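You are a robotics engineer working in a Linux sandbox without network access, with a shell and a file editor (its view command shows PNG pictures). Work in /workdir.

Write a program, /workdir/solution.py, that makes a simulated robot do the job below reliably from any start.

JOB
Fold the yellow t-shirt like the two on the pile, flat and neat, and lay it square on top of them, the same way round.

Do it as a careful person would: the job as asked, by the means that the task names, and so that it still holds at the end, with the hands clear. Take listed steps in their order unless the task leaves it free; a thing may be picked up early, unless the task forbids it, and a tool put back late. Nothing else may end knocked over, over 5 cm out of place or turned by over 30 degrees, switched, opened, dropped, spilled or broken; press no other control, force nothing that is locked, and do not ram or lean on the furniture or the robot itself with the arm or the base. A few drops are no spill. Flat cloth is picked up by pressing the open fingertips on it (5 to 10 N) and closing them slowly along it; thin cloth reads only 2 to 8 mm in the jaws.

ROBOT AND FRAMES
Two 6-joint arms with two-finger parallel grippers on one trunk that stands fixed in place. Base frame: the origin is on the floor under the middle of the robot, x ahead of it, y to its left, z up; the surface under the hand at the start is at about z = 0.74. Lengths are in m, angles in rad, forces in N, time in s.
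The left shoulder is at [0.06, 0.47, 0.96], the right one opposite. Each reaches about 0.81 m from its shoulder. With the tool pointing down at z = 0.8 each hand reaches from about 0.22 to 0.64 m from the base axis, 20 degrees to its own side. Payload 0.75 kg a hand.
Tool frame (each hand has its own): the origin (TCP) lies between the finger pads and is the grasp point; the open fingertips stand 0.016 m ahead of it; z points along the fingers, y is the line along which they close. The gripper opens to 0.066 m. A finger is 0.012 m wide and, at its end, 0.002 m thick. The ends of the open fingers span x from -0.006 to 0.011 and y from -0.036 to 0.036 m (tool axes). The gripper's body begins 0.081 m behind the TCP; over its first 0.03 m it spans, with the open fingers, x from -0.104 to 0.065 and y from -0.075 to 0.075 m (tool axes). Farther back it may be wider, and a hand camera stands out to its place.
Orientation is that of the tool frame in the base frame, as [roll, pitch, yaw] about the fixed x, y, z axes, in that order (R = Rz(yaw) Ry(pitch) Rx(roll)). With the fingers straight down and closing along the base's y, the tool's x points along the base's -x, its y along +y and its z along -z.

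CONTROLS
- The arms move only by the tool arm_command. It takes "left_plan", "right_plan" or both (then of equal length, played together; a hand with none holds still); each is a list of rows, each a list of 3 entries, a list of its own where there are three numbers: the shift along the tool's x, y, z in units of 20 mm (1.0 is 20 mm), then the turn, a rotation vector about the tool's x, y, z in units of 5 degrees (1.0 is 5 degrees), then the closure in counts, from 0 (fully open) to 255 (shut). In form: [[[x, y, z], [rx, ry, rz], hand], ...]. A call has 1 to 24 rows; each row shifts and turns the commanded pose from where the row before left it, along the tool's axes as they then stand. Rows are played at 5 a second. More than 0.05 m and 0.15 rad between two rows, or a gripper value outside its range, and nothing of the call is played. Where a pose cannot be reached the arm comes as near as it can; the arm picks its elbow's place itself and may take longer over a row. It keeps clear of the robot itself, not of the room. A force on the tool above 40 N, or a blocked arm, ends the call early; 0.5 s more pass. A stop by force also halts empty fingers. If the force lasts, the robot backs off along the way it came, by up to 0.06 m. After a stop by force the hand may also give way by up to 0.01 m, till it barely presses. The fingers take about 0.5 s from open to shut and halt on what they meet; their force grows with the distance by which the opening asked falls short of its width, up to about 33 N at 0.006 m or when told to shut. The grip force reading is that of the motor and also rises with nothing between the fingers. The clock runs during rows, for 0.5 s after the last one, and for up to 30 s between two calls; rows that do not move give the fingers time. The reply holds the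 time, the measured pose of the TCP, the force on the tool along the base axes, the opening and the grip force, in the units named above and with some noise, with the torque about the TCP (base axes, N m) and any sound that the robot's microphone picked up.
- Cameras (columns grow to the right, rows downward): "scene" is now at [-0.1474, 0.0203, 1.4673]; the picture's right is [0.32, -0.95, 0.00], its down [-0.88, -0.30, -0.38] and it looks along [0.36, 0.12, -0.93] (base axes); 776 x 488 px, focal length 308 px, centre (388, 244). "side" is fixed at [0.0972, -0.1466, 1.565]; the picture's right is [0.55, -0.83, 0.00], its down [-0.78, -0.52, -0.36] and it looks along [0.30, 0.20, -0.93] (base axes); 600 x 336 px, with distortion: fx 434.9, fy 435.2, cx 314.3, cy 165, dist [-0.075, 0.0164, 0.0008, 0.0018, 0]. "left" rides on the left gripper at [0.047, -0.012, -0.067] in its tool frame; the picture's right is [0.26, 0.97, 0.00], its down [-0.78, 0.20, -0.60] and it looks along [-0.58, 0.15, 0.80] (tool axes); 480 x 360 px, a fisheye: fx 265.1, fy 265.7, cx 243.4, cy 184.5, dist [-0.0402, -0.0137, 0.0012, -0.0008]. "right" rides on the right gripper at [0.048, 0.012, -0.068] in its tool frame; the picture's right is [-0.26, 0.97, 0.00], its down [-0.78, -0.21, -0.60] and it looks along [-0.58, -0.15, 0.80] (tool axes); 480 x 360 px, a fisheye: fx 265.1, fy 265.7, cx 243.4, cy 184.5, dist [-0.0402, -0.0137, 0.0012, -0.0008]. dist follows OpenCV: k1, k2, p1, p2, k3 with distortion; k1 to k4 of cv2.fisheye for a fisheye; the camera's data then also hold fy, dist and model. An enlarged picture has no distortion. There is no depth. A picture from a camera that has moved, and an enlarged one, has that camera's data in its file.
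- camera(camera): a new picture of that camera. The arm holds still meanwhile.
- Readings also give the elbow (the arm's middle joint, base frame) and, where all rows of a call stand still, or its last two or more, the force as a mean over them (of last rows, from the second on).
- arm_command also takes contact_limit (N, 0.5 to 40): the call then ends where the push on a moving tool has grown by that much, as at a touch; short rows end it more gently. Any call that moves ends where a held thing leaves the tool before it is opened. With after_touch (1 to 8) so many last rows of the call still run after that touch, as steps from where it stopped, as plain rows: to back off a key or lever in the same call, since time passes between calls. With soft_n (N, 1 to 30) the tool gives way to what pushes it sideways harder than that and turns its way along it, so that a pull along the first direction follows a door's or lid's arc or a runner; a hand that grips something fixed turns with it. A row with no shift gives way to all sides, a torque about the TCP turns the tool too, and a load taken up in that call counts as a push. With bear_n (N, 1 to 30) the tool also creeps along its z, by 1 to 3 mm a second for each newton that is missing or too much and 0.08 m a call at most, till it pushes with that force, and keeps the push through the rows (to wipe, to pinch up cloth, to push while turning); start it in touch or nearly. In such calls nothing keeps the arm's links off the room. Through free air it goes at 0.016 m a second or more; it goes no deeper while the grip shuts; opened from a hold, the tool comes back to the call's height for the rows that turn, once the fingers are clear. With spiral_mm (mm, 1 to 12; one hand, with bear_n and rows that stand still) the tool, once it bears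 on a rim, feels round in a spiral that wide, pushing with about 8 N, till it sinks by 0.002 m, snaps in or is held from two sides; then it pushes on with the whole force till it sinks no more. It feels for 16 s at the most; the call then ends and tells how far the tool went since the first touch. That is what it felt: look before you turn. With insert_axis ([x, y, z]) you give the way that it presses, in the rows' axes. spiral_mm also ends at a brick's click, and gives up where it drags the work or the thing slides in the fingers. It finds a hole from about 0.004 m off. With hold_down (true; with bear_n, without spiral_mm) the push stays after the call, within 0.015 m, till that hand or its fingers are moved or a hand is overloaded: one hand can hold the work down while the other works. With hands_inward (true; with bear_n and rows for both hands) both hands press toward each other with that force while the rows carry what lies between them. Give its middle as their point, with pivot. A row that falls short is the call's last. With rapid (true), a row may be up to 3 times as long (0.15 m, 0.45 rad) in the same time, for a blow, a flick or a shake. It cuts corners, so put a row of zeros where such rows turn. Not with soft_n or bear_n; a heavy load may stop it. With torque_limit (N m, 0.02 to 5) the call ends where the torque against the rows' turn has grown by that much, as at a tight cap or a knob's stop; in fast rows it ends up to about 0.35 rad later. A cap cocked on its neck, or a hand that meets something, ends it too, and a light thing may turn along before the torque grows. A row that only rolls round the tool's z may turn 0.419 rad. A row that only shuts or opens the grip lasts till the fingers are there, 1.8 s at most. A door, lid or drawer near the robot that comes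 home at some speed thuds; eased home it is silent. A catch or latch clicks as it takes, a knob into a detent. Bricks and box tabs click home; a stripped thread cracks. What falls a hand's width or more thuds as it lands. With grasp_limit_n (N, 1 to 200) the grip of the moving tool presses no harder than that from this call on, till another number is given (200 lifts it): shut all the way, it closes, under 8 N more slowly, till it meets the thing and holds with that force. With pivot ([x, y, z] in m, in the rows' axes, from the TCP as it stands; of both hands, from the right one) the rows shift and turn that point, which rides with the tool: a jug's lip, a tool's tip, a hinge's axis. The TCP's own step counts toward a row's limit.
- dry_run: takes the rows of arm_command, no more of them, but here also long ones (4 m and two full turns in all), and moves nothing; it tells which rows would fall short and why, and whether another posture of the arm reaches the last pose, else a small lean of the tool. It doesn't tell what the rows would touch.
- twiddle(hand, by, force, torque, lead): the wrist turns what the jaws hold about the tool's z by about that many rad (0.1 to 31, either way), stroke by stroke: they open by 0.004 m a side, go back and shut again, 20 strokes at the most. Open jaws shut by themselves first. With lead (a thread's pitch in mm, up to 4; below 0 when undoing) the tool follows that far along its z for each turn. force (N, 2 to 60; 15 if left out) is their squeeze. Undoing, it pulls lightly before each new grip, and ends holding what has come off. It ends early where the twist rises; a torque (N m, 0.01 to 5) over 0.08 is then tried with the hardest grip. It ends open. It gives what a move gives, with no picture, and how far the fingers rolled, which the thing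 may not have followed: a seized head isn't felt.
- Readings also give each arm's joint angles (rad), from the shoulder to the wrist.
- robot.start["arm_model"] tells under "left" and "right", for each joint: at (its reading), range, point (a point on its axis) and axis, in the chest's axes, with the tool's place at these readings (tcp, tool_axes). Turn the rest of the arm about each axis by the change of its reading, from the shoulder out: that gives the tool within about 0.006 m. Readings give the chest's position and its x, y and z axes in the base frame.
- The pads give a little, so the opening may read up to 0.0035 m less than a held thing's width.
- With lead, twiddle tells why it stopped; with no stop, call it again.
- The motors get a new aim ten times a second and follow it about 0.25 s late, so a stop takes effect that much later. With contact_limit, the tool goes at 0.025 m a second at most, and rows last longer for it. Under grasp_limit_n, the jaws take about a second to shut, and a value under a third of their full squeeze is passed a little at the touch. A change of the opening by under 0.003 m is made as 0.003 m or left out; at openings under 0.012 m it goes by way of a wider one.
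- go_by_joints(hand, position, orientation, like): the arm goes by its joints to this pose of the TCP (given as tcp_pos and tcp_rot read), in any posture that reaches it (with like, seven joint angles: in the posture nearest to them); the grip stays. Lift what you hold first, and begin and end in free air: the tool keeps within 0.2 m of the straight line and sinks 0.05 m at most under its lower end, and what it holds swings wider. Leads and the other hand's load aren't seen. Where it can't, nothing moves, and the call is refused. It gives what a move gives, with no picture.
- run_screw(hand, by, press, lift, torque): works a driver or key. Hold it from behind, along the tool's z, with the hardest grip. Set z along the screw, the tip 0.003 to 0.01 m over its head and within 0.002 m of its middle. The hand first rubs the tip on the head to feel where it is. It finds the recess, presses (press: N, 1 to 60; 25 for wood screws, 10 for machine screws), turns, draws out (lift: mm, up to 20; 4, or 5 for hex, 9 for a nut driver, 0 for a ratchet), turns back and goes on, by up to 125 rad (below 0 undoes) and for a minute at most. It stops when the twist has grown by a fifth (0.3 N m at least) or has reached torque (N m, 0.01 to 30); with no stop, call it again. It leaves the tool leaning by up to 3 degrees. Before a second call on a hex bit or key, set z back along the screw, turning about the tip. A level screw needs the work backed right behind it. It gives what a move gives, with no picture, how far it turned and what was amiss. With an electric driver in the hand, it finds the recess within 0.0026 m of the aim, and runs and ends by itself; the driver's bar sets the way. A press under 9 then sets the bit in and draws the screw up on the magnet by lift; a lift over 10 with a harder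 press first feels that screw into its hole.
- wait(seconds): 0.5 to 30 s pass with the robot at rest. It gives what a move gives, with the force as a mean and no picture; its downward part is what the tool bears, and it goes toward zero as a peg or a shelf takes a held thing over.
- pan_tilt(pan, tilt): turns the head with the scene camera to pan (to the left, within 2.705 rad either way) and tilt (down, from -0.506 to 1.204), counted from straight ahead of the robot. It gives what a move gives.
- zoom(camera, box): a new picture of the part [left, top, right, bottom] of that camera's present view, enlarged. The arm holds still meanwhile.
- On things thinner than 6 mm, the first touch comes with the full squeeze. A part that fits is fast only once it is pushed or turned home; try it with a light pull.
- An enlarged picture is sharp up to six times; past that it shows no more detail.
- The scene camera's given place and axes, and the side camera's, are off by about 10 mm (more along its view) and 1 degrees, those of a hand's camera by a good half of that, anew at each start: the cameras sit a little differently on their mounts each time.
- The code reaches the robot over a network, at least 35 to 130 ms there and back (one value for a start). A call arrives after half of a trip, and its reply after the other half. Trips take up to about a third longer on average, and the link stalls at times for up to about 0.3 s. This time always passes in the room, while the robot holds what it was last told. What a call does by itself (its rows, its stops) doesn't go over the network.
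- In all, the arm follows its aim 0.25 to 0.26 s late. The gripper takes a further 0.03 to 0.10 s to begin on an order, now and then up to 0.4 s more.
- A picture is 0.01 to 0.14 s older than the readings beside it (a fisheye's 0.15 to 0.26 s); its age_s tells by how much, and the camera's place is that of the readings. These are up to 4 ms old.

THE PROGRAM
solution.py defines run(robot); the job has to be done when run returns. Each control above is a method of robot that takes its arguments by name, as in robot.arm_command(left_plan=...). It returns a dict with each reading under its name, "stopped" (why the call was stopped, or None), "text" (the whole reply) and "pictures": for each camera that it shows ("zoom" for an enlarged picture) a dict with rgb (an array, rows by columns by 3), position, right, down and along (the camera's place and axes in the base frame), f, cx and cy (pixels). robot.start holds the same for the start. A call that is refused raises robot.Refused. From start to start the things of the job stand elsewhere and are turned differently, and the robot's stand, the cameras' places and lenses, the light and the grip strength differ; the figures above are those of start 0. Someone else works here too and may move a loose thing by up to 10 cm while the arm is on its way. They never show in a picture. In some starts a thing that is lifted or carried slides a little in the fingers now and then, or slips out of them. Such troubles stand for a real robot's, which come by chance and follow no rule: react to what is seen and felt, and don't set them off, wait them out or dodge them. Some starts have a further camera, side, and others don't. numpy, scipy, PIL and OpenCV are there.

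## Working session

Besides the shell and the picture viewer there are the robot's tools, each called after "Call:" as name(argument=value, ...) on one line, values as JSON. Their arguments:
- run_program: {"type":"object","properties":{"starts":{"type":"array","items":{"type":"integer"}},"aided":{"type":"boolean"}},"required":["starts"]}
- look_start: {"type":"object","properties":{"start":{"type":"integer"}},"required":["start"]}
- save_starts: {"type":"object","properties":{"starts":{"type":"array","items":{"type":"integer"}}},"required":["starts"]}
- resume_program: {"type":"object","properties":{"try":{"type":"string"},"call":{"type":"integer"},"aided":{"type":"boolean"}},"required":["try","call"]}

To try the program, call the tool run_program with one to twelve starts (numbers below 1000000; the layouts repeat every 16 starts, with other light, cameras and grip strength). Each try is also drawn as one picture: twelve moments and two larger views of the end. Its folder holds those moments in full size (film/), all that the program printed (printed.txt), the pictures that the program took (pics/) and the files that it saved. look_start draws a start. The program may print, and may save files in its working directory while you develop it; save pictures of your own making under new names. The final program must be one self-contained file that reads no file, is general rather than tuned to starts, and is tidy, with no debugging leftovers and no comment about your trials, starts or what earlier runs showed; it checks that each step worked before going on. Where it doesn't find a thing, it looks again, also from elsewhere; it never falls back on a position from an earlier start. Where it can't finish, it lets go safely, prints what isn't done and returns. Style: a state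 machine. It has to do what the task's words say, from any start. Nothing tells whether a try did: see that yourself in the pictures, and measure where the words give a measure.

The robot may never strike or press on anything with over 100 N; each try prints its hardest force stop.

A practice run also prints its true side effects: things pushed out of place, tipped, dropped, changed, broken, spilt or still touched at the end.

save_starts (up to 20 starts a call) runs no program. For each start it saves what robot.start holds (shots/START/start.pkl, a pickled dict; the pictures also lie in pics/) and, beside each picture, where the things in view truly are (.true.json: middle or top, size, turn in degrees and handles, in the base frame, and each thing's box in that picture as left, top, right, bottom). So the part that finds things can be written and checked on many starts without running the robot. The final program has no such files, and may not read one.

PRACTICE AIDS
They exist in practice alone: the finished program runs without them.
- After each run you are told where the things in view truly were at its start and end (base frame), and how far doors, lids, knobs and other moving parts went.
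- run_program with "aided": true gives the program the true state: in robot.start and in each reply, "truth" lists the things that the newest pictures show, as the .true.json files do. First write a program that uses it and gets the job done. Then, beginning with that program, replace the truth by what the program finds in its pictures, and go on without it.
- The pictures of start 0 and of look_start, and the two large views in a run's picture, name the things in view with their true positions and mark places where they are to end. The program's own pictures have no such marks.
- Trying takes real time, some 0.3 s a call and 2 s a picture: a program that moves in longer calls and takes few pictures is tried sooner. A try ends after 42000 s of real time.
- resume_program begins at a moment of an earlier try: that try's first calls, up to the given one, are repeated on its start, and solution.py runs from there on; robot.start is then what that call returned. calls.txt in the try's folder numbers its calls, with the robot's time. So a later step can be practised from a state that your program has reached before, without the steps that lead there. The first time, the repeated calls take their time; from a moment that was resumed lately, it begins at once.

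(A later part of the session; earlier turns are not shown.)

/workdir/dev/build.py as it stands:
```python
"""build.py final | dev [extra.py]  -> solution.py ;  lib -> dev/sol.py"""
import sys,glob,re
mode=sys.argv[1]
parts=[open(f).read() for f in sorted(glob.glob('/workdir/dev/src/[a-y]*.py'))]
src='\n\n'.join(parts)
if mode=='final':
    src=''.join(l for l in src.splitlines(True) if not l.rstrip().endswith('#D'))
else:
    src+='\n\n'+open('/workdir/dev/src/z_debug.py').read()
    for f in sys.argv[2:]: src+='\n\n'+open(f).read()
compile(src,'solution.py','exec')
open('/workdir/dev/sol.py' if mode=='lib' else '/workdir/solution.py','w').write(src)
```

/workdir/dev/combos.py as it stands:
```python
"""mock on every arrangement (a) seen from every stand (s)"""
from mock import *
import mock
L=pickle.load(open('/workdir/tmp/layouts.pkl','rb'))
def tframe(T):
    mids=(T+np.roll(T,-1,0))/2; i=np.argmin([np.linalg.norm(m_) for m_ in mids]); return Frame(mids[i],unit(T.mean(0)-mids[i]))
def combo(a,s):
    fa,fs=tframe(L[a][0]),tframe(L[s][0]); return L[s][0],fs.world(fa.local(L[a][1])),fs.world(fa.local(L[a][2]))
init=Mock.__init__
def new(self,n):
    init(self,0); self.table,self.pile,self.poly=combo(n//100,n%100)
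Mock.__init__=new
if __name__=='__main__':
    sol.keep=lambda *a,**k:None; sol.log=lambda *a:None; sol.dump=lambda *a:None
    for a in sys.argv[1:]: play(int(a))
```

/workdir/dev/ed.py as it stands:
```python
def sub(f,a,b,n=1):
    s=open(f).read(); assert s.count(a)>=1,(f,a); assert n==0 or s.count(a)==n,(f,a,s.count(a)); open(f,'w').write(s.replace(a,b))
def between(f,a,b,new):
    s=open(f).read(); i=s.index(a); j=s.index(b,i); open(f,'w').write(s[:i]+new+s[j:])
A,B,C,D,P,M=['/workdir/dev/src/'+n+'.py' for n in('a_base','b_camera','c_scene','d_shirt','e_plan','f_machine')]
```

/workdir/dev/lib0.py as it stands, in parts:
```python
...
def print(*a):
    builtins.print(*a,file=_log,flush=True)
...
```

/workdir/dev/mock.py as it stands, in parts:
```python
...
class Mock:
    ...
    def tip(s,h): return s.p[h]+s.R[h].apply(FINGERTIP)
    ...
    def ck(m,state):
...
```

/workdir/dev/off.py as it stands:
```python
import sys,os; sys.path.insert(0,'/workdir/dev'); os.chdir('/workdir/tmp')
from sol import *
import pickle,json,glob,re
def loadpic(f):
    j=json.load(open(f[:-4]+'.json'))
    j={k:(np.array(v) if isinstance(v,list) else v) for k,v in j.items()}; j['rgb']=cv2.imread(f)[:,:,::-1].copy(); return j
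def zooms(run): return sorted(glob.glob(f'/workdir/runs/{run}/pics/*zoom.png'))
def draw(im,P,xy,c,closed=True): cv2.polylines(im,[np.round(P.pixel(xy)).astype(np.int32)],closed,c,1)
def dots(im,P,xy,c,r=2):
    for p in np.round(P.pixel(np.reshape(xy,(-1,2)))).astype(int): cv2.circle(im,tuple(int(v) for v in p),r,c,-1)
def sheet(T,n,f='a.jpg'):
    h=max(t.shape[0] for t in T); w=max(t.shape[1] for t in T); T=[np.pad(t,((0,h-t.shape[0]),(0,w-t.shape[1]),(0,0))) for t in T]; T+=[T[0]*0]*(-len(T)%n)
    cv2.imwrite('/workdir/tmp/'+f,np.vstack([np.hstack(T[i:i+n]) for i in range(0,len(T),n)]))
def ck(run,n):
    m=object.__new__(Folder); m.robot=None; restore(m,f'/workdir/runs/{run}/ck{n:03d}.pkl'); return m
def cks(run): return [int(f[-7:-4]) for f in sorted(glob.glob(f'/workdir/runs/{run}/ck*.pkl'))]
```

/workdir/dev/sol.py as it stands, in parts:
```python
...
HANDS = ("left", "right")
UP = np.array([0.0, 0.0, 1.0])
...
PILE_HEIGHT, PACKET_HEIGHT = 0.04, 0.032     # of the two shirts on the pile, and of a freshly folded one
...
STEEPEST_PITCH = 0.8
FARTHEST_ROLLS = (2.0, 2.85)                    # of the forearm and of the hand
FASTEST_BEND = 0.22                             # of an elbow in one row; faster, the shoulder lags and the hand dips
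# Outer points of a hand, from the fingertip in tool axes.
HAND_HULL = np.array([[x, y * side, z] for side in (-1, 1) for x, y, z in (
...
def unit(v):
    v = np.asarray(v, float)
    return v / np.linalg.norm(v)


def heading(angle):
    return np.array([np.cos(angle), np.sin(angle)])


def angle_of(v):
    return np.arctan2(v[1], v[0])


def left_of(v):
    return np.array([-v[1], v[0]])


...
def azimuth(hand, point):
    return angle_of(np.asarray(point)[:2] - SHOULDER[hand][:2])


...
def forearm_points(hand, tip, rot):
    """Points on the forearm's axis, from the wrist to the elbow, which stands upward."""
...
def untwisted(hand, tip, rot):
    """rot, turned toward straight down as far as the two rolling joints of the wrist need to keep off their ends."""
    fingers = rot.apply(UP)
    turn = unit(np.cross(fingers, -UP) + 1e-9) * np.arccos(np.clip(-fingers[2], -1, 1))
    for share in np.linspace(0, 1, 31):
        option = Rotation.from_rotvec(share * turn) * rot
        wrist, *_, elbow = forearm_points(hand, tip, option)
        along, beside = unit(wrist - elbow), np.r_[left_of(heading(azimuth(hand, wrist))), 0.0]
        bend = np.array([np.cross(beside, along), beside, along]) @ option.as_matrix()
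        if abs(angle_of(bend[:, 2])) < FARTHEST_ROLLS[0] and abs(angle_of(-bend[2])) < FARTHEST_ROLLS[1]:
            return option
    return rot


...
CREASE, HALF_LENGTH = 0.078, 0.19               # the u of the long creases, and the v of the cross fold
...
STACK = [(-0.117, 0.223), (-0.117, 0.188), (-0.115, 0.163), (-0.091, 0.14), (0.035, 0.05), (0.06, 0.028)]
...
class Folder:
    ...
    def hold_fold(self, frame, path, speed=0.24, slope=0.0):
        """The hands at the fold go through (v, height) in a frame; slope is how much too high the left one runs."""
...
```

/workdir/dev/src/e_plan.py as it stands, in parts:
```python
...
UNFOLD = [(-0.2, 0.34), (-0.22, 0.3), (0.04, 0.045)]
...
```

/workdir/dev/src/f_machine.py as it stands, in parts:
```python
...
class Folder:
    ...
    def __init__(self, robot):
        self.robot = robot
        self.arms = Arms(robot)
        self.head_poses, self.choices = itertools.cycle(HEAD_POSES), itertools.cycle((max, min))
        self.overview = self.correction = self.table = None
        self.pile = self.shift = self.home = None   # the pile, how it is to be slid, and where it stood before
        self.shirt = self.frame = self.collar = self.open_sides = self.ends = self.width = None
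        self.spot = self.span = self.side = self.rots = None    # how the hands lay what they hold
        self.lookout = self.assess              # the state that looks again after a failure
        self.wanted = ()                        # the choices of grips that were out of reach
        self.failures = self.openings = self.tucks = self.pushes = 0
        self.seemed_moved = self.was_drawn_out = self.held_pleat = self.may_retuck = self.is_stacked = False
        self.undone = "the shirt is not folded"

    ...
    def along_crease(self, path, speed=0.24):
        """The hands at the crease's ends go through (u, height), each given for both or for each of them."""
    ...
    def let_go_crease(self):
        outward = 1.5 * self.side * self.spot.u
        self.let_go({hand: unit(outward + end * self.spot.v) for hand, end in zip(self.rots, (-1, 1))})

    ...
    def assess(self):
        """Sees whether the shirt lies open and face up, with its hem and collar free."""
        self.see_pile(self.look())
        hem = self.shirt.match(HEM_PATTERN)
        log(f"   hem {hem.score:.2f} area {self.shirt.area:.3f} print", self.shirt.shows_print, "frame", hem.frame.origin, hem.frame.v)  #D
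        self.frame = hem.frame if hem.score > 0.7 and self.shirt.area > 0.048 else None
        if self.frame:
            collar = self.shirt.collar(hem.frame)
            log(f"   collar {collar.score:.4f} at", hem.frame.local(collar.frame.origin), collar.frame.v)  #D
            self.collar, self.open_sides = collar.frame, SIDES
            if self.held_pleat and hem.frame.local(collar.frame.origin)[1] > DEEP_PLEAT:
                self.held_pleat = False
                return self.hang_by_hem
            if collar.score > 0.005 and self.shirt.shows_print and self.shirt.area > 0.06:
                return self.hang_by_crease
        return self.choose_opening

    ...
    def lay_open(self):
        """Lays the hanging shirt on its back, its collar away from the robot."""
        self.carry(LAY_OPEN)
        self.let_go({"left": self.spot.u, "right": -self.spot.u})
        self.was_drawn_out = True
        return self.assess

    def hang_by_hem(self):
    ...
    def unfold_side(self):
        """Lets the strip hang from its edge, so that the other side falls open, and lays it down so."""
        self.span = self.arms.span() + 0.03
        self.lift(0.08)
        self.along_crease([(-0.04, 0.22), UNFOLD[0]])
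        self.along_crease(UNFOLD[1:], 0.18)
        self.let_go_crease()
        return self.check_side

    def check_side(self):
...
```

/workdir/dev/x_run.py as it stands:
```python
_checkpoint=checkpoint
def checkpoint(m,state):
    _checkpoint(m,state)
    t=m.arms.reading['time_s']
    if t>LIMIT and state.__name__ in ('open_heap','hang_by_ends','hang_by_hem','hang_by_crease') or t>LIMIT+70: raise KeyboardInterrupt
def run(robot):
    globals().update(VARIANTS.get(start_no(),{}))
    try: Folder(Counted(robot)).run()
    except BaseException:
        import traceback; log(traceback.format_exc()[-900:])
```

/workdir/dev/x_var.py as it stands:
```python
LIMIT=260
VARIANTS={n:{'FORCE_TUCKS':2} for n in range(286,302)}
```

```bash
cd /workdir/dev; cat > e7.py <<'EOF'
from ed import *
sub(A,"FARTHEST_ROLLS = (2.0, 2.85)                    # of the forearm and of the hand\n",
"FARTHEST_ROLLS = (2.0, 2.85)                    # of the forearm and of the hand\nLEAST_WRIST_BEND = 0.17                         # in a straighter wrist these two spin\n")
sub(A,'''    """rot, turned toward straight down as far as the two rolling joints of the wrist need to keep off their ends."""''',
'''    """rot, turned toward straight down as far as the wrist needs to stay bent and to keep off its rolls' ends."""''')
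sub(A,'''        if abs(angle_of(bend[:, 2])) < FARTHEST_ROLLS[0] and abs(angle_of(-bend[2])) < FARTHEST_ROLLS[1]:
''','''        rolls = np.abs([angle_of(bend[:, 2]), angle_of(-bend[2])])
        if (rolls < FARTHEST_ROLLS).all() and bend[2, 2] < np.cos(LEAST_WRIST_BEND):
''')
sub(M,'''        self.along_crease(UNFOLD[1:], 0.18)
        self.let_go_crease()
''','''        self.along_crease(UNFOLD[1:], 0.18)
        self.lookout = self.check_side
        self.let_go_crease()
''')
sub(M,'''        """Sees whether the shirt lies open and face up, with its hem and collar free."""
''','''        """Sees whether the shirt lies open and face up, with its hem and collar free."""
        self.lookout = self.assess
''')
sub(M,'''            self.lookout = self.assess
            return self.assess
''','''            return self.assess
''')
EOF
PYTHONPATH=. python3 e7.py; python3 build.py lib x_par.py; cat mock.py | head -80; grep -n "joint" /workdir/runs/082_start301/calls.txt | head -3; sed -n 110,122p /workdir/runs/082_start301/calls.txt | cut -c1-200
```

```text
"""kinematic mock: checks row limits, reach and python errors; the shirt is a polygon set by state"""
import sys; sys.path.insert(0,'/workdir/dev')
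from off import *
import sol
HALF=np.array([(.025,.004),(.046,0),(.056,.011),(.14,.048),(.215,.1),(.18,.165),(.145,.165),(.145,.385)]); FOLD=np.array([(.025,.009),(.046,0),(.056,.013),(.07,.03),(.075,.385)])
CORN=np.vstack([HALF[:-1],[(.085,.385)]]); MIRROR=int(os.environ.get('MIRROR',0))
def shape(a,b): return np.vstack([a,b[::-1]*[-1,1]])
UPS=np.array([(.025,.009),(.046,0),(.056,.013),(.13,.035),(.215,.04),(.19,.11),(.145,.11),(.145,.31)])
CAM=dict(position=np.array([-.119,0,1.493]),right=np.array([0,-1.,0]),down=np.array([-.7513,0,-.66]),along=np.array([.66,0,-.7513]),f=308.,cx=388.,cy=244.)
class Mock:
    class Refused(Exception): pass
    def __init__(s,n):
        s.table,s.pile,s.poly=pickle.load(open('layouts.pkl','rb'))[n]; s.h=.004; s.print=None; s.t=0
        s.p={h:np.array([.33,y,1.02]) for h,y in zip(HANDS,(.11,-.15))}; s.R={h:tool_rotation(0) for h in HANDS}; s.o={h:.066 for h in HANDS}; s.start=s.reply(); s.worst=1; s.gap=1; s.hit={}
    def reply(s,**k):
        r=dict(stopped=None,text='',time_s=round(s.t,1),**k)
        for h in HANDS: r.update({h+'_joint angles':[0]*7,h+'_tcp_pos':s.p[h].copy(),h+'_tcp_rot':s.R[h].as_euler('xyz'),h+'_opening':max(s.o[h],.003),h+'_ft_force':[0,0,0],h+'_ft_torque':[0,0,0]})
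        return r
    def pan_tilt(s,**k): return s.reply()
    def go_by_joints(s,**k): return s.reply()
    def wait(s,seconds): return s.reply()
    def arm_command(s,**k):
        plans={h:k[h+'_plan'] for h in HANDS if h+'_plan' in k}; n=len(list(plans.values())[0]); assert n<=24 and all(len(p)==n for p in plans.values()); s.t+=.2*n+.6; m=3 if k.get('rapid') else 1
        for i in range(n):
            for h,p in plans.items():
                d,w,g=p[i]; assert np.linalg.norm(d)*.02<=.05*m and np.linalg.norm(w)*np.radians(5)<=.15*m and 0<=g<=255,(d,w,g)
                s.p[h]=s.p[h]+s.R[h].apply(d)*.02; s.R[h]=s.R[h]*Rotation.from_rotvec(np.array(w)*np.radians(5)); s.o[h]=.066*(1-g/255)
                s.worst=min(s.worst,reach_margin(h,s.tip(h),s.R[h]))
                H=hand_points(s.tip(h),s.R[h]); box=Box(s.pile,[1,0]).corners()
                for name,d in(('deck',np.minimum(DECK_X-H[:,0],DECK_Z-H[:,2]).max()),('table',(TABLE_Z-H[:,2]).max()),('pile',np.minimum(depth_in(box,H),TABLE_Z+.045-H[:,2]).max())):
                    if d>0: s.hit[name,s.state,h]=round(max(s.hit.get((name,s.state,h),0),d),3)
            s.gap=min(s.gap,hands_gap(*[(s.tip(h),s.R[h]) for h in HANDS]))
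        return s.reply()
    def tip(s,h): return s.p[h]+s.R[h].apply(FINGERTIP)
    def render(s,c):
        c=dict(c,rgb=np.full((488,776,3),(70,50,45),np.uint8)); v=View(c)
        def fill(P,col): cv2.fillPoly(c['rgb'],[np.round(v.pixel(P)*16).astype(np.int32)],col,cv2.LINE_AA,4)
        fill([at(p,0) for p in s.table],(200,155,110)); fill([at(p,.03) for p in s.pile],(90,125,175)); B=Box(s.pile,[-1,0]).frame; fill([at(B.world([.04*np.cos(a),-.085+.04*np.sin(a)]),.03) for a in np.linspace(0,np.pi,9)],(70,100,150)); fill([at(p,s.h) for p in s.poly],(215,180,55))
        if s.print is not None: fill([at(s.print+.02*heading(a),s.h) for a in range(6)],(50,60,130))
        for h in HANDS:
            if s.o[h]<.001 and s.state=='survey': fill(s.tip(h)+s.R[h].apply([[0,0,0],[0,.04,-.07],[0,-.04,-.07]]),(40,40,40))
        return c
    def camera(s,camera): return s.reply(pictures={'scene':s.render(CAM)})
    def zoom(s,camera,box):
        k=min(776/(box[2]-box[0]),488/(box[3]-box[1])); return s.reply(pictures={'zoom':s.render(dict(CAM,f=308*k,cx=388+(388-(box[0]+box[2])/2)*k,cy=244+(244-(box[1]+box[3])/2)*k))})
def play(n):
    r=Mock(n); r.state=None; seq=[]
    def ck(m,state):
        prev,new=r.state,state.__name__; r.state=m.state_name=new; seq.append(new); log('STATE',new,r.t)
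        if new=='recover': raise KeyboardInterrupt
        if new=='tuck_sides': m.span=.35
        if new=='slide_shirt':
            d=sliding_shift(m.wanted,m.shirt.outline,m.table,m.pile); print('  slide',d)
            if d is not None:
                r.poly=r.poly+.9*d
                if r.print is not None: r.print=r.print+.9*d
        if prev=='lay_open':
            f=Frame(m.spot.world([0,.06]),-m.spot.v); H=HALF.copy(); H[-1,1]=.27
            r.poly=f.world(shape(H,H)); r.print=None if MIRROR else f.world([0,.08])
        if prev=='hang_by_hem': r.poly=m.spot.world(shape(HALF,HALF)); r.print=m.spot.world([0,.08])
        if prev=='stretch_crease': r.f=m.spot; r.poly=r.f.world(shape(FOLD,FOLD)); r.print=r.f.world([0,.08])
        if new=='fetch_pile': r.home=r.pile; r.pile=r.pile+fetching_shift(m.table,m.pile); print('  shift',fetching_shift(m.table,m.pile))
        if prev=='lay_on_pile': B=Box(r.pile,[-1,0]).frame; r.poly=B.world([(-.09,.1),(.09,.1),(.095,-.1),(-.095,-.1)]); r.h=.05; r.print=r.pile.mean(0)
    push=Folder.push_pile
    def pushing(m,goal):
        push(m,goal)
        if r.state=='return_pile': r.pile=r.poly=r.home; r.print=r.pile.mean(0)
    Folder.push_pile=pushing
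    sol.checkpoint=ck; c=Counted(r)
    try: Folder(c).run()
    except KeyboardInterrupt: pass
    Folder.push_pile=push
    print(n,f't={r.t:.0f} reach {r.worst:.4f} gap {r.gap:.3f}',' '.join(x[:6] for x in seq[5:]),r.hit, np.round(getattr(r,'f',Frame([0,0],[1,0])).origin,2),np.round(getattr(r,'f',Frame([0,0],[1,0])).v,2))
if __name__=='__main__':
    sol.keep=lambda *a,**k:None
    for a in sys.argv[1:]:
        if '=' in a: k,v=a.split('='); setattr(sol,k,eval(v) if v[0] in 'TF0123456789.' else v)
        else: open('log.txt','a').write(f'=== {a}\n'); play(int(a))
123:123 192.5 s go_by_joints
124:124 195.1 s go_by_joints
149:149 227.1 s go_by_joints
110 172.4 s arm_command
111 174.9 s arm_command
112 177.1 s arm_command
113 177.1 s zoom
114 177.2 s zoom
115 177.3 s zoom
116 179.7 s arm_command
117 179.7 s zoom
118 179.8 s zoom
119 181.9 s arm_command
120 187.3 s arm_command
121 188.8 s arm_command
122 190.6 s arm_command
```

```bash
cd /workdir/dev; cat > wrist.py <<'EOF'
from off import *
import sol
def joints(hand,tip,rot):
    wrist,*_,elbow=forearm_points(hand,tip,rot)
    along,beside=unit(wrist-elbow),np.r_[left_of(heading(azimuth(hand,wrist))),0.]
    b=np.array([np.cross(beside,along),beside,along])@rot.as_matrix()
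    return np.array([angle_of(b[:,2]),np.arccos(b[2,2]),angle_of(-b[2])])
for lw in (0.0,0.17):
    sol.LEAST_WRIST_BEND=lw
    m=ck('082_start301',111); rows=[]
    def play(r): rows.extend(r); m.arms.aim.update(r[-1])
    m.arms._play=play
    m.hold_fold(m.frame,[(HALF_LENGTH,.15),(HALF_LENGTH,.27)])
    path=[(v,PILE_HEIGHT+h) for v,h in STACK]; rows.clear()
    m.hold_fold(m.pile.frame,path[:2]); n=len(rows); m.hold_fold(m.pile.frame,path[2:],.15)
    print(lw,n)
    for r in rows: print(*[(r[h].tip.round(3),joints(h,r[h].tip,r[h].rot).round(2),r[h].rot.apply(UP).round(2)) for h in HANDS])
EOF
python3 wrist.py | sed 's/array//g'; python3 mock.py 7 13 1 5 2>&1 | tail -8
```

```text
0.0 9
(([0.434, 0.107, 1.009]), ([-1.43,  1.  , -2.  ]), ([ 0.04, -0.93, -0.36])) (([ 0.432, -0.02 ,  1.009]), ([1.27, 0.8 , 1.71]), ([ 0.06,  0.89, -0.45]))
(([0.434, 0.06 , 1.008]), ([-1.49,  0.85, -1.96]), ([ 0.09, -0.93, -0.36])) (([ 0.44 , -0.066,  1.008]), ([1.26, 0.94, 1.79]), ([ 0.01,  0.89, -0.45]))
(([0.434, 0.013, 1.007]), ([-1.53,  0.71, -1.91]), ([ 0.14, -0.92, -0.36])) (([ 0.447, -0.112,  1.007]), ([1.23, 1.09, 1.86]), ([-0.04,  0.89, -0.45]))
(([ 0.434, -0.034,  1.006]), ([-1.54,  0.56, -1.83]), ([ 0.2 , -0.91, -0.36])) (([ 0.454, -0.158,  1.006]), ([1.19, 1.24, 1.92]), ([-0.09,  0.89, -0.45]))
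(([ 0.434, -0.081,  1.005]), ([-1.47,  0.43, -1.69]), ([ 0.25, -0.9 , -0.36])) (([ 0.462, -0.204,  1.005]), ([1.14, 1.38, 1.97]), ([-0.14,  0.88, -0.45]))
(([ 0.434, -0.128,  1.004]), ([-1.25,  0.32, -1.41]), ([ 0.3 , -0.88, -0.36])) (([ 0.469, -0.25 ,  1.004]), ([1.08, 1.52, 2.02]), ([-0.19,  0.87, -0.45]))
(([ 0.434, -0.151,  1.004]), ([-1.03,  0.28, -1.16]), ([ 0.33, -0.87, -0.36])) (([ 0.473, -0.273,  1.004]), ([1.06, 1.59, 2.04]), ([-0.22,  0.87, -0.45]))
(([ 0.434, -0.174,  1.003]), ([-0.73,  0.27, -0.83]), ([ 0.35, -0.86, -0.36])) (([ 0.476, -0.296,  1.003]), ([1.03, 1.66, 2.07]), ([-0.24,  0.86, -0.45]))
(([ 0.434, -0.174,  0.968]), ([-1.  ,  0.21, -1.12]), ([ 0.35, -0.86, -0.36])) (([ 0.476, -0.296,  0.968]), ([1.02, 1.61, 2.15]), ([-0.24,  0.86, -0.45]))
(([ 0.433, -0.175,  0.943]), ([-1.27,  0.19, -1.39]), ([ 0.35, -0.86, -0.36])) (([ 0.474, -0.297,  0.943]), ([1.02, 1.58, 2.21]), ([-0.24,  0.86, -0.45]))
(([ 0.421, -0.179,  0.932]), ([-1.45,  0.16, -1.57]), ([ 0.35, -0.86, -0.36])) (([ 0.463, -0.3  ,  0.932]), ([1.02, 1.56, 2.26]), ([-0.24,  0.86, -0.45]))
(([ 0.41 , -0.183,  0.92 ]), ([-1.69,  0.14, -1.8 ]), ([ 0.35, -0.86, -0.36])) (([ 0.452, -0.304,  0.92 ]), ([1.01, 1.54, 2.31]), ([-0.24,  0.86, -0.45]))
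(([ 0.39 , -0.19 ,  0.905]), ([-1.51,  0.1 , -1.61]), ([ 0.34, -0.85, -0.4 ])) (([ 0.432, -0.311,  0.905]), ([1.01, 1.5 , 2.38]), ([-0.24,  0.86, -0.45]))
(([ 0.37 , -0.197,  0.89 ]), ([-1.09,  0.07, -1.17]), ([ 0.34, -0.83, -0.43])) (([ 0.412, -0.318,  0.89 ]), ([1.  , 1.47, 2.46]), ([-0.24,  0.86, -0.45]))
(([ 0.35 , -0.203,  0.875]), ([-0.39,  0.07, -0.46]), ([ 0.33, -0.82, -0.47])) (([ 0.392, -0.325,  0.875]), ([0.99, 1.44, 2.53]), ([-0.24,  0.86, -0.45]))
(([ 0.33, -0.21,  0.86]), ([0.25, 0.03, 0.2 ]), ([ 0.33, -0.82, -0.47])) (([ 0.372, -0.332,  0.86 ]), ([0.98, 1.41, 2.61]), ([-0.24,  0.86, -0.45]))
(([ 0.311, -0.217,  0.845]), ([1.54, 0.04, 1.51]), ([ 0.33, -0.82, -0.47])) (([ 0.352, -0.339,  0.845]), ([0.97, 1.38, 2.69]), ([-0.24,  0.86, -0.45]))
(([ 0.291, -0.224,  0.83 ]), ([0.09, 0.06, 0.19]), ([ 0.28, -0.81, -0.51])) (([ 0.333, -0.345,  0.83 ]), ([0.97, 1.34, 2.77]), ([-0.24,  0.86, -0.45]))
(([ 0.279, -0.228,  0.819]), ([-0.89,  0.07, -0.66]), ([ 0.22, -0.83, -0.51])) (([ 0.321, -0.349,  0.819]), ([0.96, 1.32, 2.82]), ([-0.24,  0.86, -0.45]))
(([ 0.273, -0.23 ,  0.814]), ([-1.44,  0.1 , -1.14]), ([ 0.18, -0.85, -0.5 ])) (([ 0.315, -0.351,  0.814]), ([0.95, 1.29, 2.84]), ([-0.24,  0.85, -0.47]))
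(([ 0.267, -0.232,  0.808]), ([-1.72,  0.15, -1.34]), ([ 0.14, -0.86, -0.48])) (([ 0.309, -0.353,  0.808]), ([0.95, 1.26, 2.85]), ([-0.24,  0.84, -0.48]))
0.17 9
(([0.434, 0.107, 1.009]), ([-1.43,  1.  , -2.  ]), ([ 0.04, -0.93, -0.36])) (([ 0.432, -0.02 ,  1.009]), ([1.27, 0.8 , 1.71]), ([ 0.06,  0.89, -0.45]))
(([0.434, 0.06 , 1.008]), ([-1.49,  0.85, -1.96]), ([ 0.09, -0.93, -0.36])) (([ 0.44 , -0.066,  1.008]), ([1.26, 0.94, 1.79]), ([ 0.01,  0.89, -0.45]))
(([0.434, 0.013, 1.007]), ([-1.53,  0.71, -1.91]), ([ 0.14, -0.92, -0.36])) (([ 0.447, -0.112,  1.007]), ([1.23, 1.09, 1.86]), ([-0.04,  0.89, -0.45]))
(([ 0.434, -0.034,  1.006]), ([-1.54,  0.56, -1.83]), ([ 0.2 , -0.91, -0.36])) (([ 0.454, -0.158,  1.006]), ([1.19, 1.24, 1.92]), ([-0.09,  0.89, -0.45]))
(([ 0.434, -0.081,  1.005]), ([-1.47,  0.43, -1.69]), ([ 0.25, -0.9 , -0.36])) (([ 0.462, -0.204,  1.005]), ([1.14, 1.38, 1.97]), ([-0.14,  0.88, -0.45]))
(([ 0.434, -0.128,  1.004]), ([-1.25,  0.32, -1.41]), ([ 0.3 , -0.88, -0.36])) (([ 0.469, -0.25 ,  1.004]), ([1.08, 1.52, 2.02]), ([-0.19,  0.87, -0.45]))
(([ 0.434, -0.151,  1.004]), ([-1.03,  0.28, -1.16]), ([ 0.33, -0.87, -0.36])) (([ 0.473, -0.273,  1.004]), ([1.06, 1.59, 2.04]), ([-0.22,  0.87, -0.45]))
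(([ 0.434, -0.174,  1.003]), ([-0.73,  0.27, -0.83]), ([ 0.35, -0.86, -0.36])) (([ 0.476, -0.296,  1.003]), ([1.03, 1.66, 2.07]), ([-0.24,  0.86, -0.45]))
(([ 0.434, -0.174,  0.968]), ([-1.  ,  0.21, -1.12]), ([ 0.35, -0.86, -0.36])) (([ 0.476, -0.296,  0.968]), ([1.02, 1.61, 2.15]), ([-0.24,  0.86, -0.45]))
(([ 0.433, -0.175,  0.943]), ([-1.27,  0.19, -1.39]), ([ 0.35, -0.86, -0.36])) (([ 0.474, -0.297,  0.943]), ([1.02, 1.58, 2.21]), ([-0.24,  0.86, -0.45]))
(([ 0.421, -0.179,  0.932]), ([-1.05,  0.18, -1.16]), ([ 0.34, -0.85, -0.4 ])) (([ 0.463, -0.3  ,  0.932]), ([1.02, 1.56, 2.26]), ([-0.24,  0.86, -0.45]))
(([ 0.41 , -0.183,  0.92 ]), ([-0.81,  0.18, -0.92]), ([ 0.34, -0.83, -0.43])) (([ 0.452, -0.304,  0.92 ]), ([1.01, 1.54, 2.31]), ([-0.24,  0.86, -0.45]))
(([ 0.39 , -0.19 ,  0.905]), ([-0.4 ,  0.24, -0.49]), ([ 0.32, -0.8 , -0.51])) (([ 0.432, -0.311,  0.905]), ([1.01, 1.5 , 2.38]), ([-0.24,  0.86, -0.45]))
(([ 0.37 , -0.197,  0.89 ]), ([-0.32,  0.18, -0.41]), ([ 0.32, -0.8 , -0.51])) (([ 0.412, -0.318,  0.89 ]), ([1.  , 1.47, 2.46]), ([-0.24,  0.86, -0.45]))
(([ 0.35 , -0.203,  0.875]), ([-0.12,  0.21, -0.19]), ([ 0.32, -0.78, -0.54])) (([ 0.392, -0.325,  0.875]), ([0.99, 1.44, 2.53]), ([-0.24,  0.86, -0.45]))
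(([ 0.33, -0.21,  0.86]), ([ 0.03,  0.25, -0.02]), ([ 0.31, -0.76, -0.57])) (([ 0.372, -0.332,  0.86 ]), ([0.98, 1.41, 2.61]), ([-0.24,  0.86, -0.45]))
(([ 0.311, -0.217,  0.845]), ([0.18, 0.22, 0.14]), ([ 0.31, -0.76, -0.57])) (([ 0.352, -0.339,  0.845]), ([0.97, 1.38, 2.69]), ([-0.24,  0.86, -0.45]))
(([ 0.291, -0.224,  0.83 ]), ([0.27, 0.21, 0.28]), ([ 0.3 , -0.76, -0.58])) (([ 0.333, -0.345,  0.83 ]), ([0.97, 1.34, 2.77]), ([-0.24,  0.86, -0.45]))
(([ 0.279, -0.228,  0.819]), ([0.05, 0.19, 0.18]), ([ 0.25, -0.77, -0.58])) (([ 0.321, -0.349,  0.819]), ([0.96, 1.32, 2.82]), ([-0.24,  0.86, -0.45]))
(([ 0.273, -0.23 ,  0.814]), ([-0.14,  0.19,  0.07]), ([ 0.22, -0.78, -0.58])) (([ 0.315, -0.351,  0.814]), ([0.95, 1.29, 2.84]), ([-0.24,  0.85, -0.47]))
(([ 0.267, -0.232,  0.808]), ([-0.34,  0.19, -0.05]), ([ 0.18, -0.79, -0.59])) (([ 0.309, -0.353,  0.808]), ([0.95, 1.26, 2.85]), ([-0.24,  0.84, -0.48]))
The shirt lies folded on the pile.
13 t=129 reach 0.0001 gap -0.001 lay_op assess hang_b stretc tuck_s check_ take_s lay_on flatte check_ finish {} [0.65 0.11] [-1.  0.]
  shift [-0.031  0.111]
The shirt lies folded on the pile.
1 t=153 reach 0.0001 gap -0.001 lay_op assess hang_b stretc tuck_s check_ fetch_ check_ take_s lay_on flatte check_ finish return finish {('pile', 'return_pile', 'right'): np.float64(0.012)} [0.65 0.06] [-1.  0.]
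  shift [0.001 0.055]
The shirt lies folded on the pile.
5 t=151 reach 0.0000 gap -0.001 lay_op assess hang_b stretc tuck_s check_ fetch_ check_ take_s lay_on flatte check_ finish return finish {('pile', 'return_pile', 'right'): np.float64(0.012)} [0.65 0.11] [-1.  0.]
```

```bash
cd /workdir; cat dev/l10b.py | head -60; ls shots | tr '\n' ' '; ls shots/10 shots/10/pics
```

```text
from combos import *
T,P_,_=combo(10,10); B=Box(P_,[-1,1]); print(B.frame.origin,np.degrees(angle_of(-B.frame.v)),B.size)
import copy
piles=[]
for turn in (0,10,20,30,45):
    ok=[]
    for x in np.arange(.22,.6,.01):
        for y in np.arange(-.35,.1,.01):
            b=copy.copy(B); b.frame=Frame([x,y],heading(angle_of(B.frame.v)+np.radians(turn)))
            if depth_in(T,b.corners()).min()<-.025: continue
            mg=laying_margin(b.frame)
            if mg>0.0: ok.append((b,mg))
    piles.append((turn,ok)); print(turn,len(ok),ok and max(m for _,m in ok), ok and min((b.frame.origin.round(2).tolist() for b,_ in ok),key=lambda p:p[0]+p[1]))
far=copy.copy(B); far.frame=Frame([1.5,-1],B.frame.v)
strips=[]
for a in range(-20,100,10):
    n=0
    for x in np.arange(.35,.7,.015):
        for y in np.arange(-.2,.2,.015):
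            f=Frame([x,y],-heading(np.radians(a))); C=f.world([[-.08,-.19],[.08,-.19],[.08,.195],[-.08,.195]])
            over=-depth_in(T,C).min()
            if over>.06: continue
            G={h:fold_grip(f.world([s*.057,0]),f.v,-s*f.u) for h,s in sides_for(f.v).items()}
            if all(postures_for(h,g,far) for h,g in G.items()): strips.append((a,f,C,over)); n+=1
    print('strip',a,n,min([s[3] for s in strips if s[0]==a],default=None))
for turn,ok in piles:
    best=[]
    for b,mg in ok:
        for a,f,C,over in strips:
            pts=np.vstack([np.linspace(C[i],C[i-1],12) for i in range(4)])
            gap=-depth_in(b.corners(),pts).max()
            best.append((min(gap-.02,mg,.03-over),round(gap,3),round(mg,3),round(over,3),a,f.origin.round(2),b.frame.origin.round(2)))
    best.sort(key=lambda r:-r[0]); print(turn,best[:2])
0 1 10 100 101 102 103 104 105 106 107 108 109 11 110 111 112 113 114 115 116 117 118 119 12 120 121 122 123 124 125 126 127 128 129 13 130 131 132 133 134 135 136 137 138 139 14 15 2 3 4 5 6 7 8 9 shots/10:
pics
start.pkl

shots/10/pics:
000_left.json
000_left.png
000_left.true.json
000_right.json
000_right.png
000_right.true.json
000_scene.json
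000_scene.png
000_scene.true.json
000_side.json
000_side.png
000_side.true.json
```

Call:
look_start(start=10)

```text
time_s: 0.0
left_tcp_pos: [0.3471, 0.0558, 0.9655]
left_tcp_rot: [3.126, -0.011, 3.136]
left_ft_force: [-0.1, 0.1, -0.3]
left_ft_torque: [-0.03, 0.02, 0.0]
left_opening: 0.066
left_finger_force: 0.0
left_joint angles: [0.965, 0.553, 0.0, 1.079, 0.0, 1.529, 0.958]
left_elbow: [0.179, 0.299, 1.1839]
right_tcp_pos: [0.3411, -0.242, 1.0774]
right_tcp_rot: [-3.131, -0.011, 3.141]
right_ft_force: [-0.7, -0.1, 0.3]
right_ft_torque: [0.01, 0.0, 0.0]
right_opening: 0.066
right_finger_force: 0.1
right_joint angles: [0.682, 0.021, 0.0, 1.487, -0.002, 1.649, 0.681]
right_elbow: [0.111, -0.428, 1.2592]
chest position: [-0.0001, -0.0001, 0.96]
chest axes: [[1.0, -0.0002, 0.0], [0.0002, 1.0, 0.0], [0.0, 0.0, 1.0]]
head pan, tilt: [-0.119, 0.817]
pictures: runs/083_start10/pics/000_scene.png, runs/083_start10/pics/000_right.png, runs/083_start10/pics/000_left.png, runs/083_start10/pics/000_side.png
```

View /workdir/runs/083_start10/pics/000_scene.png

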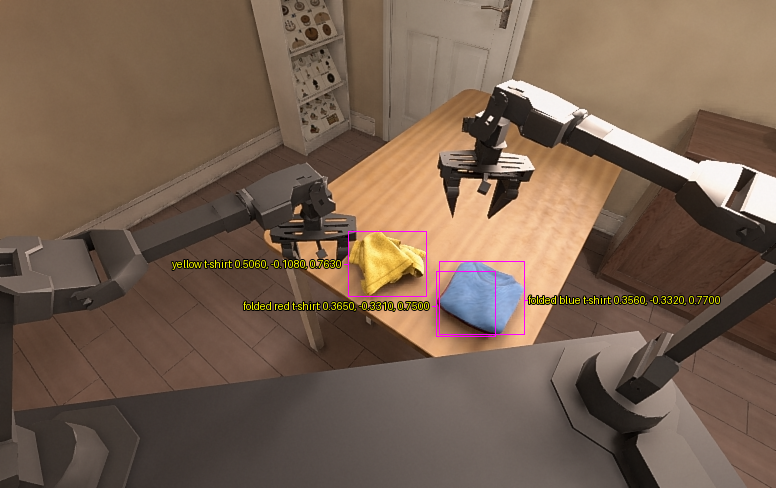

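```bash
cd /workdir/dev; cat combos.py | head -60; cat ../shots/10/pics/000_scene.true.json | head -c 2500; echo; timeout 500 python3 l10b.py
```

```text
"""mock on every arrangement (a) seen from every stand (s)"""
from mock import *
import mock
L=pickle.load(open('/workdir/tmp/layouts.pkl','rb'))
def tframe(T):
    mids=(T+np.roll(T,-1,0))/2; i=np.argmin([np.linalg.norm(m_) for m_ in mids]); return Frame(mids[i],unit(T.mean(0)-mids[i]))
def combo(a,s):
    fa,fs=tframe(L[a][0]),tframe(L[s][0]); return L[s][0],fs.world(fa.local(L[a][1])),fs.world(fa.local(L[a][2]))
init=Mock.__init__
def new(self,n):
    init(self,0); self.table,self.pile,self.poly=combo(n//100,n%100)
Mock.__init__=new
if __name__=='__main__':
    sol.keep=lambda *a,**k:None; sol.log=lambda *a:None; sol.dump=lambda *a:None
    for a in sys.argv[1:]: play(int(a))
{"time_s": 0.0, "things": [{"name": "yellow t-shirt", "centre": [0.506, -0.108, 0.763], "corners": [[0.4, -0.044, 0.754], [0.433, -0.195, 0.764], [0.536, -0.21, 0.743], [0.598, -0.029, 0.745]], "top_z": 0.8, "own_corners": [[0.456, -0.032, 0.742], [0.426, -0.118, 0.755], [0.444, -0.191, 0.751], [0.589, -0.039, 0.741]], "lies_open": 0.24, "neck": [0.513, -0.22, 0.755], "box": [348, 231, 426, 296]}, {"name": "folded blue t-shirt", "centre": [0.356, -0.332, 0.77], "size": [0.18, 0.199, 0.02], "yaw": -130.0, "tilt": 0, "foot_top_z": [0.76, 0.781], "box": [439, 261, 524, 334]}, {"name": "folded red t-shirt", "centre": [0.365, -0.331, 0.75], "size": [0.18, 0.199, 0.02], "yaw": -133.0, "tilt": 0, "foot_top_z": [0.737, 0.762], "box": [436, 271, 495, 336]}]}
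[ 0.356 -0.332] -40.000000000000014 [0.165 0.179]
0 201 0.05430929089197856 [0.25, -0.24]
10 219 0.054025948968625226 [0.24, -0.27]
20 265 0.06375149550123926 [0.23, -0.29]
30 333 0.08301515097975098 [0.24, -0.29]
45 471 0.11520397185237807 [0.29, -0.33]
strip -20 0 None
strip -10 3 0.05100748240548761
strip 0 42 0.027701374684102165
strip 10 83 -0.010037877818675711
strip 20 106 -0.04305587189737575
strip 30 123 -0.07102494761274475
strip 40 138 -0.1024157389558693
strip 50 130 -0.0960309942582489
strip 60 106 -0.06581089918007471
strip 70 68 -0.02909879386143227
strip 80 32 0.00326804048354995
strip 90 5 0.04069490870920725
0 [(np.float64(0.03438524878698801), np.float64(0.057), np.float64(0.034), np.float64(-0.02), 40, array([ 0.35, -0.2 ]), array([0.57, 0.06])), (np.float64(0.03438524878698801), np.float64(0.059), np.float64(0.034), np.float64(-0.025), 50, array([ 0.36, -0.2 ]), array([0.57, 0.06]))]
10 [(np.float64(0.032881922138718), np.float64(0.053), np.float64(0.036), np.float64(-0.005), 60, array([ 0.38, -0.2 ]), array([0.58, 0.06])), (np.float64(0.0328396655608324), np.float64(0.066), np.float64(0.033), np.float64(-0.02), 40, array([ 0.35, -0.2 ]), array([0.59, 0.07]))]
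20 [(np.float64(0.03198293666181007), np.float64(0.053), np.float64(0.032), np.float64(-0.028), 70, array([ 0.58, -0.08]), array([ 0.28, -0.24])), (np.float64(0.0290563877551953), np.float64(0.049), np.float64(0.04), np.float64(-0.001), 10, array([ 0.44, -0.2 ]), array([0.59, 0.06]))]
30 [(np.float64(0.04071981197242591), np.float64(0.067), np.float64(0.041), np.float64(-0.028), 70, array([ 0.58, -0.08]), array([ 0.27, -0.26])), (np.float64(0.03861436000774966), np.float64(0.059), np.float64(0.045), np.float64(-0.028), 70, array([ 0.58, -0.08]), array([ 0.28, -0.25]))]
45 [(np.float64(0.05872857241323745), np.float64(0.08), np.float64(0.064), np.float64(-0.029), 70, array([ 0.56, -0.09]), array([ 0.25, -0.28])), (np.float64(0.05835835096504263), np.float64(0.097), np.float64(0.064), np.float64(-0.028), 70, array([ 0.58, -0.08]), array([ 0.25, -0.28]))]
```

```bash
cd /workdir/dev; printf 'LIMIT=300\nVARIANTS={}\n' > x_var.py; python3 build.py dev x_par.py x_var.py x_run.py; rm -rf src_084; cp -r src src_084
```

```text
(no output)
```

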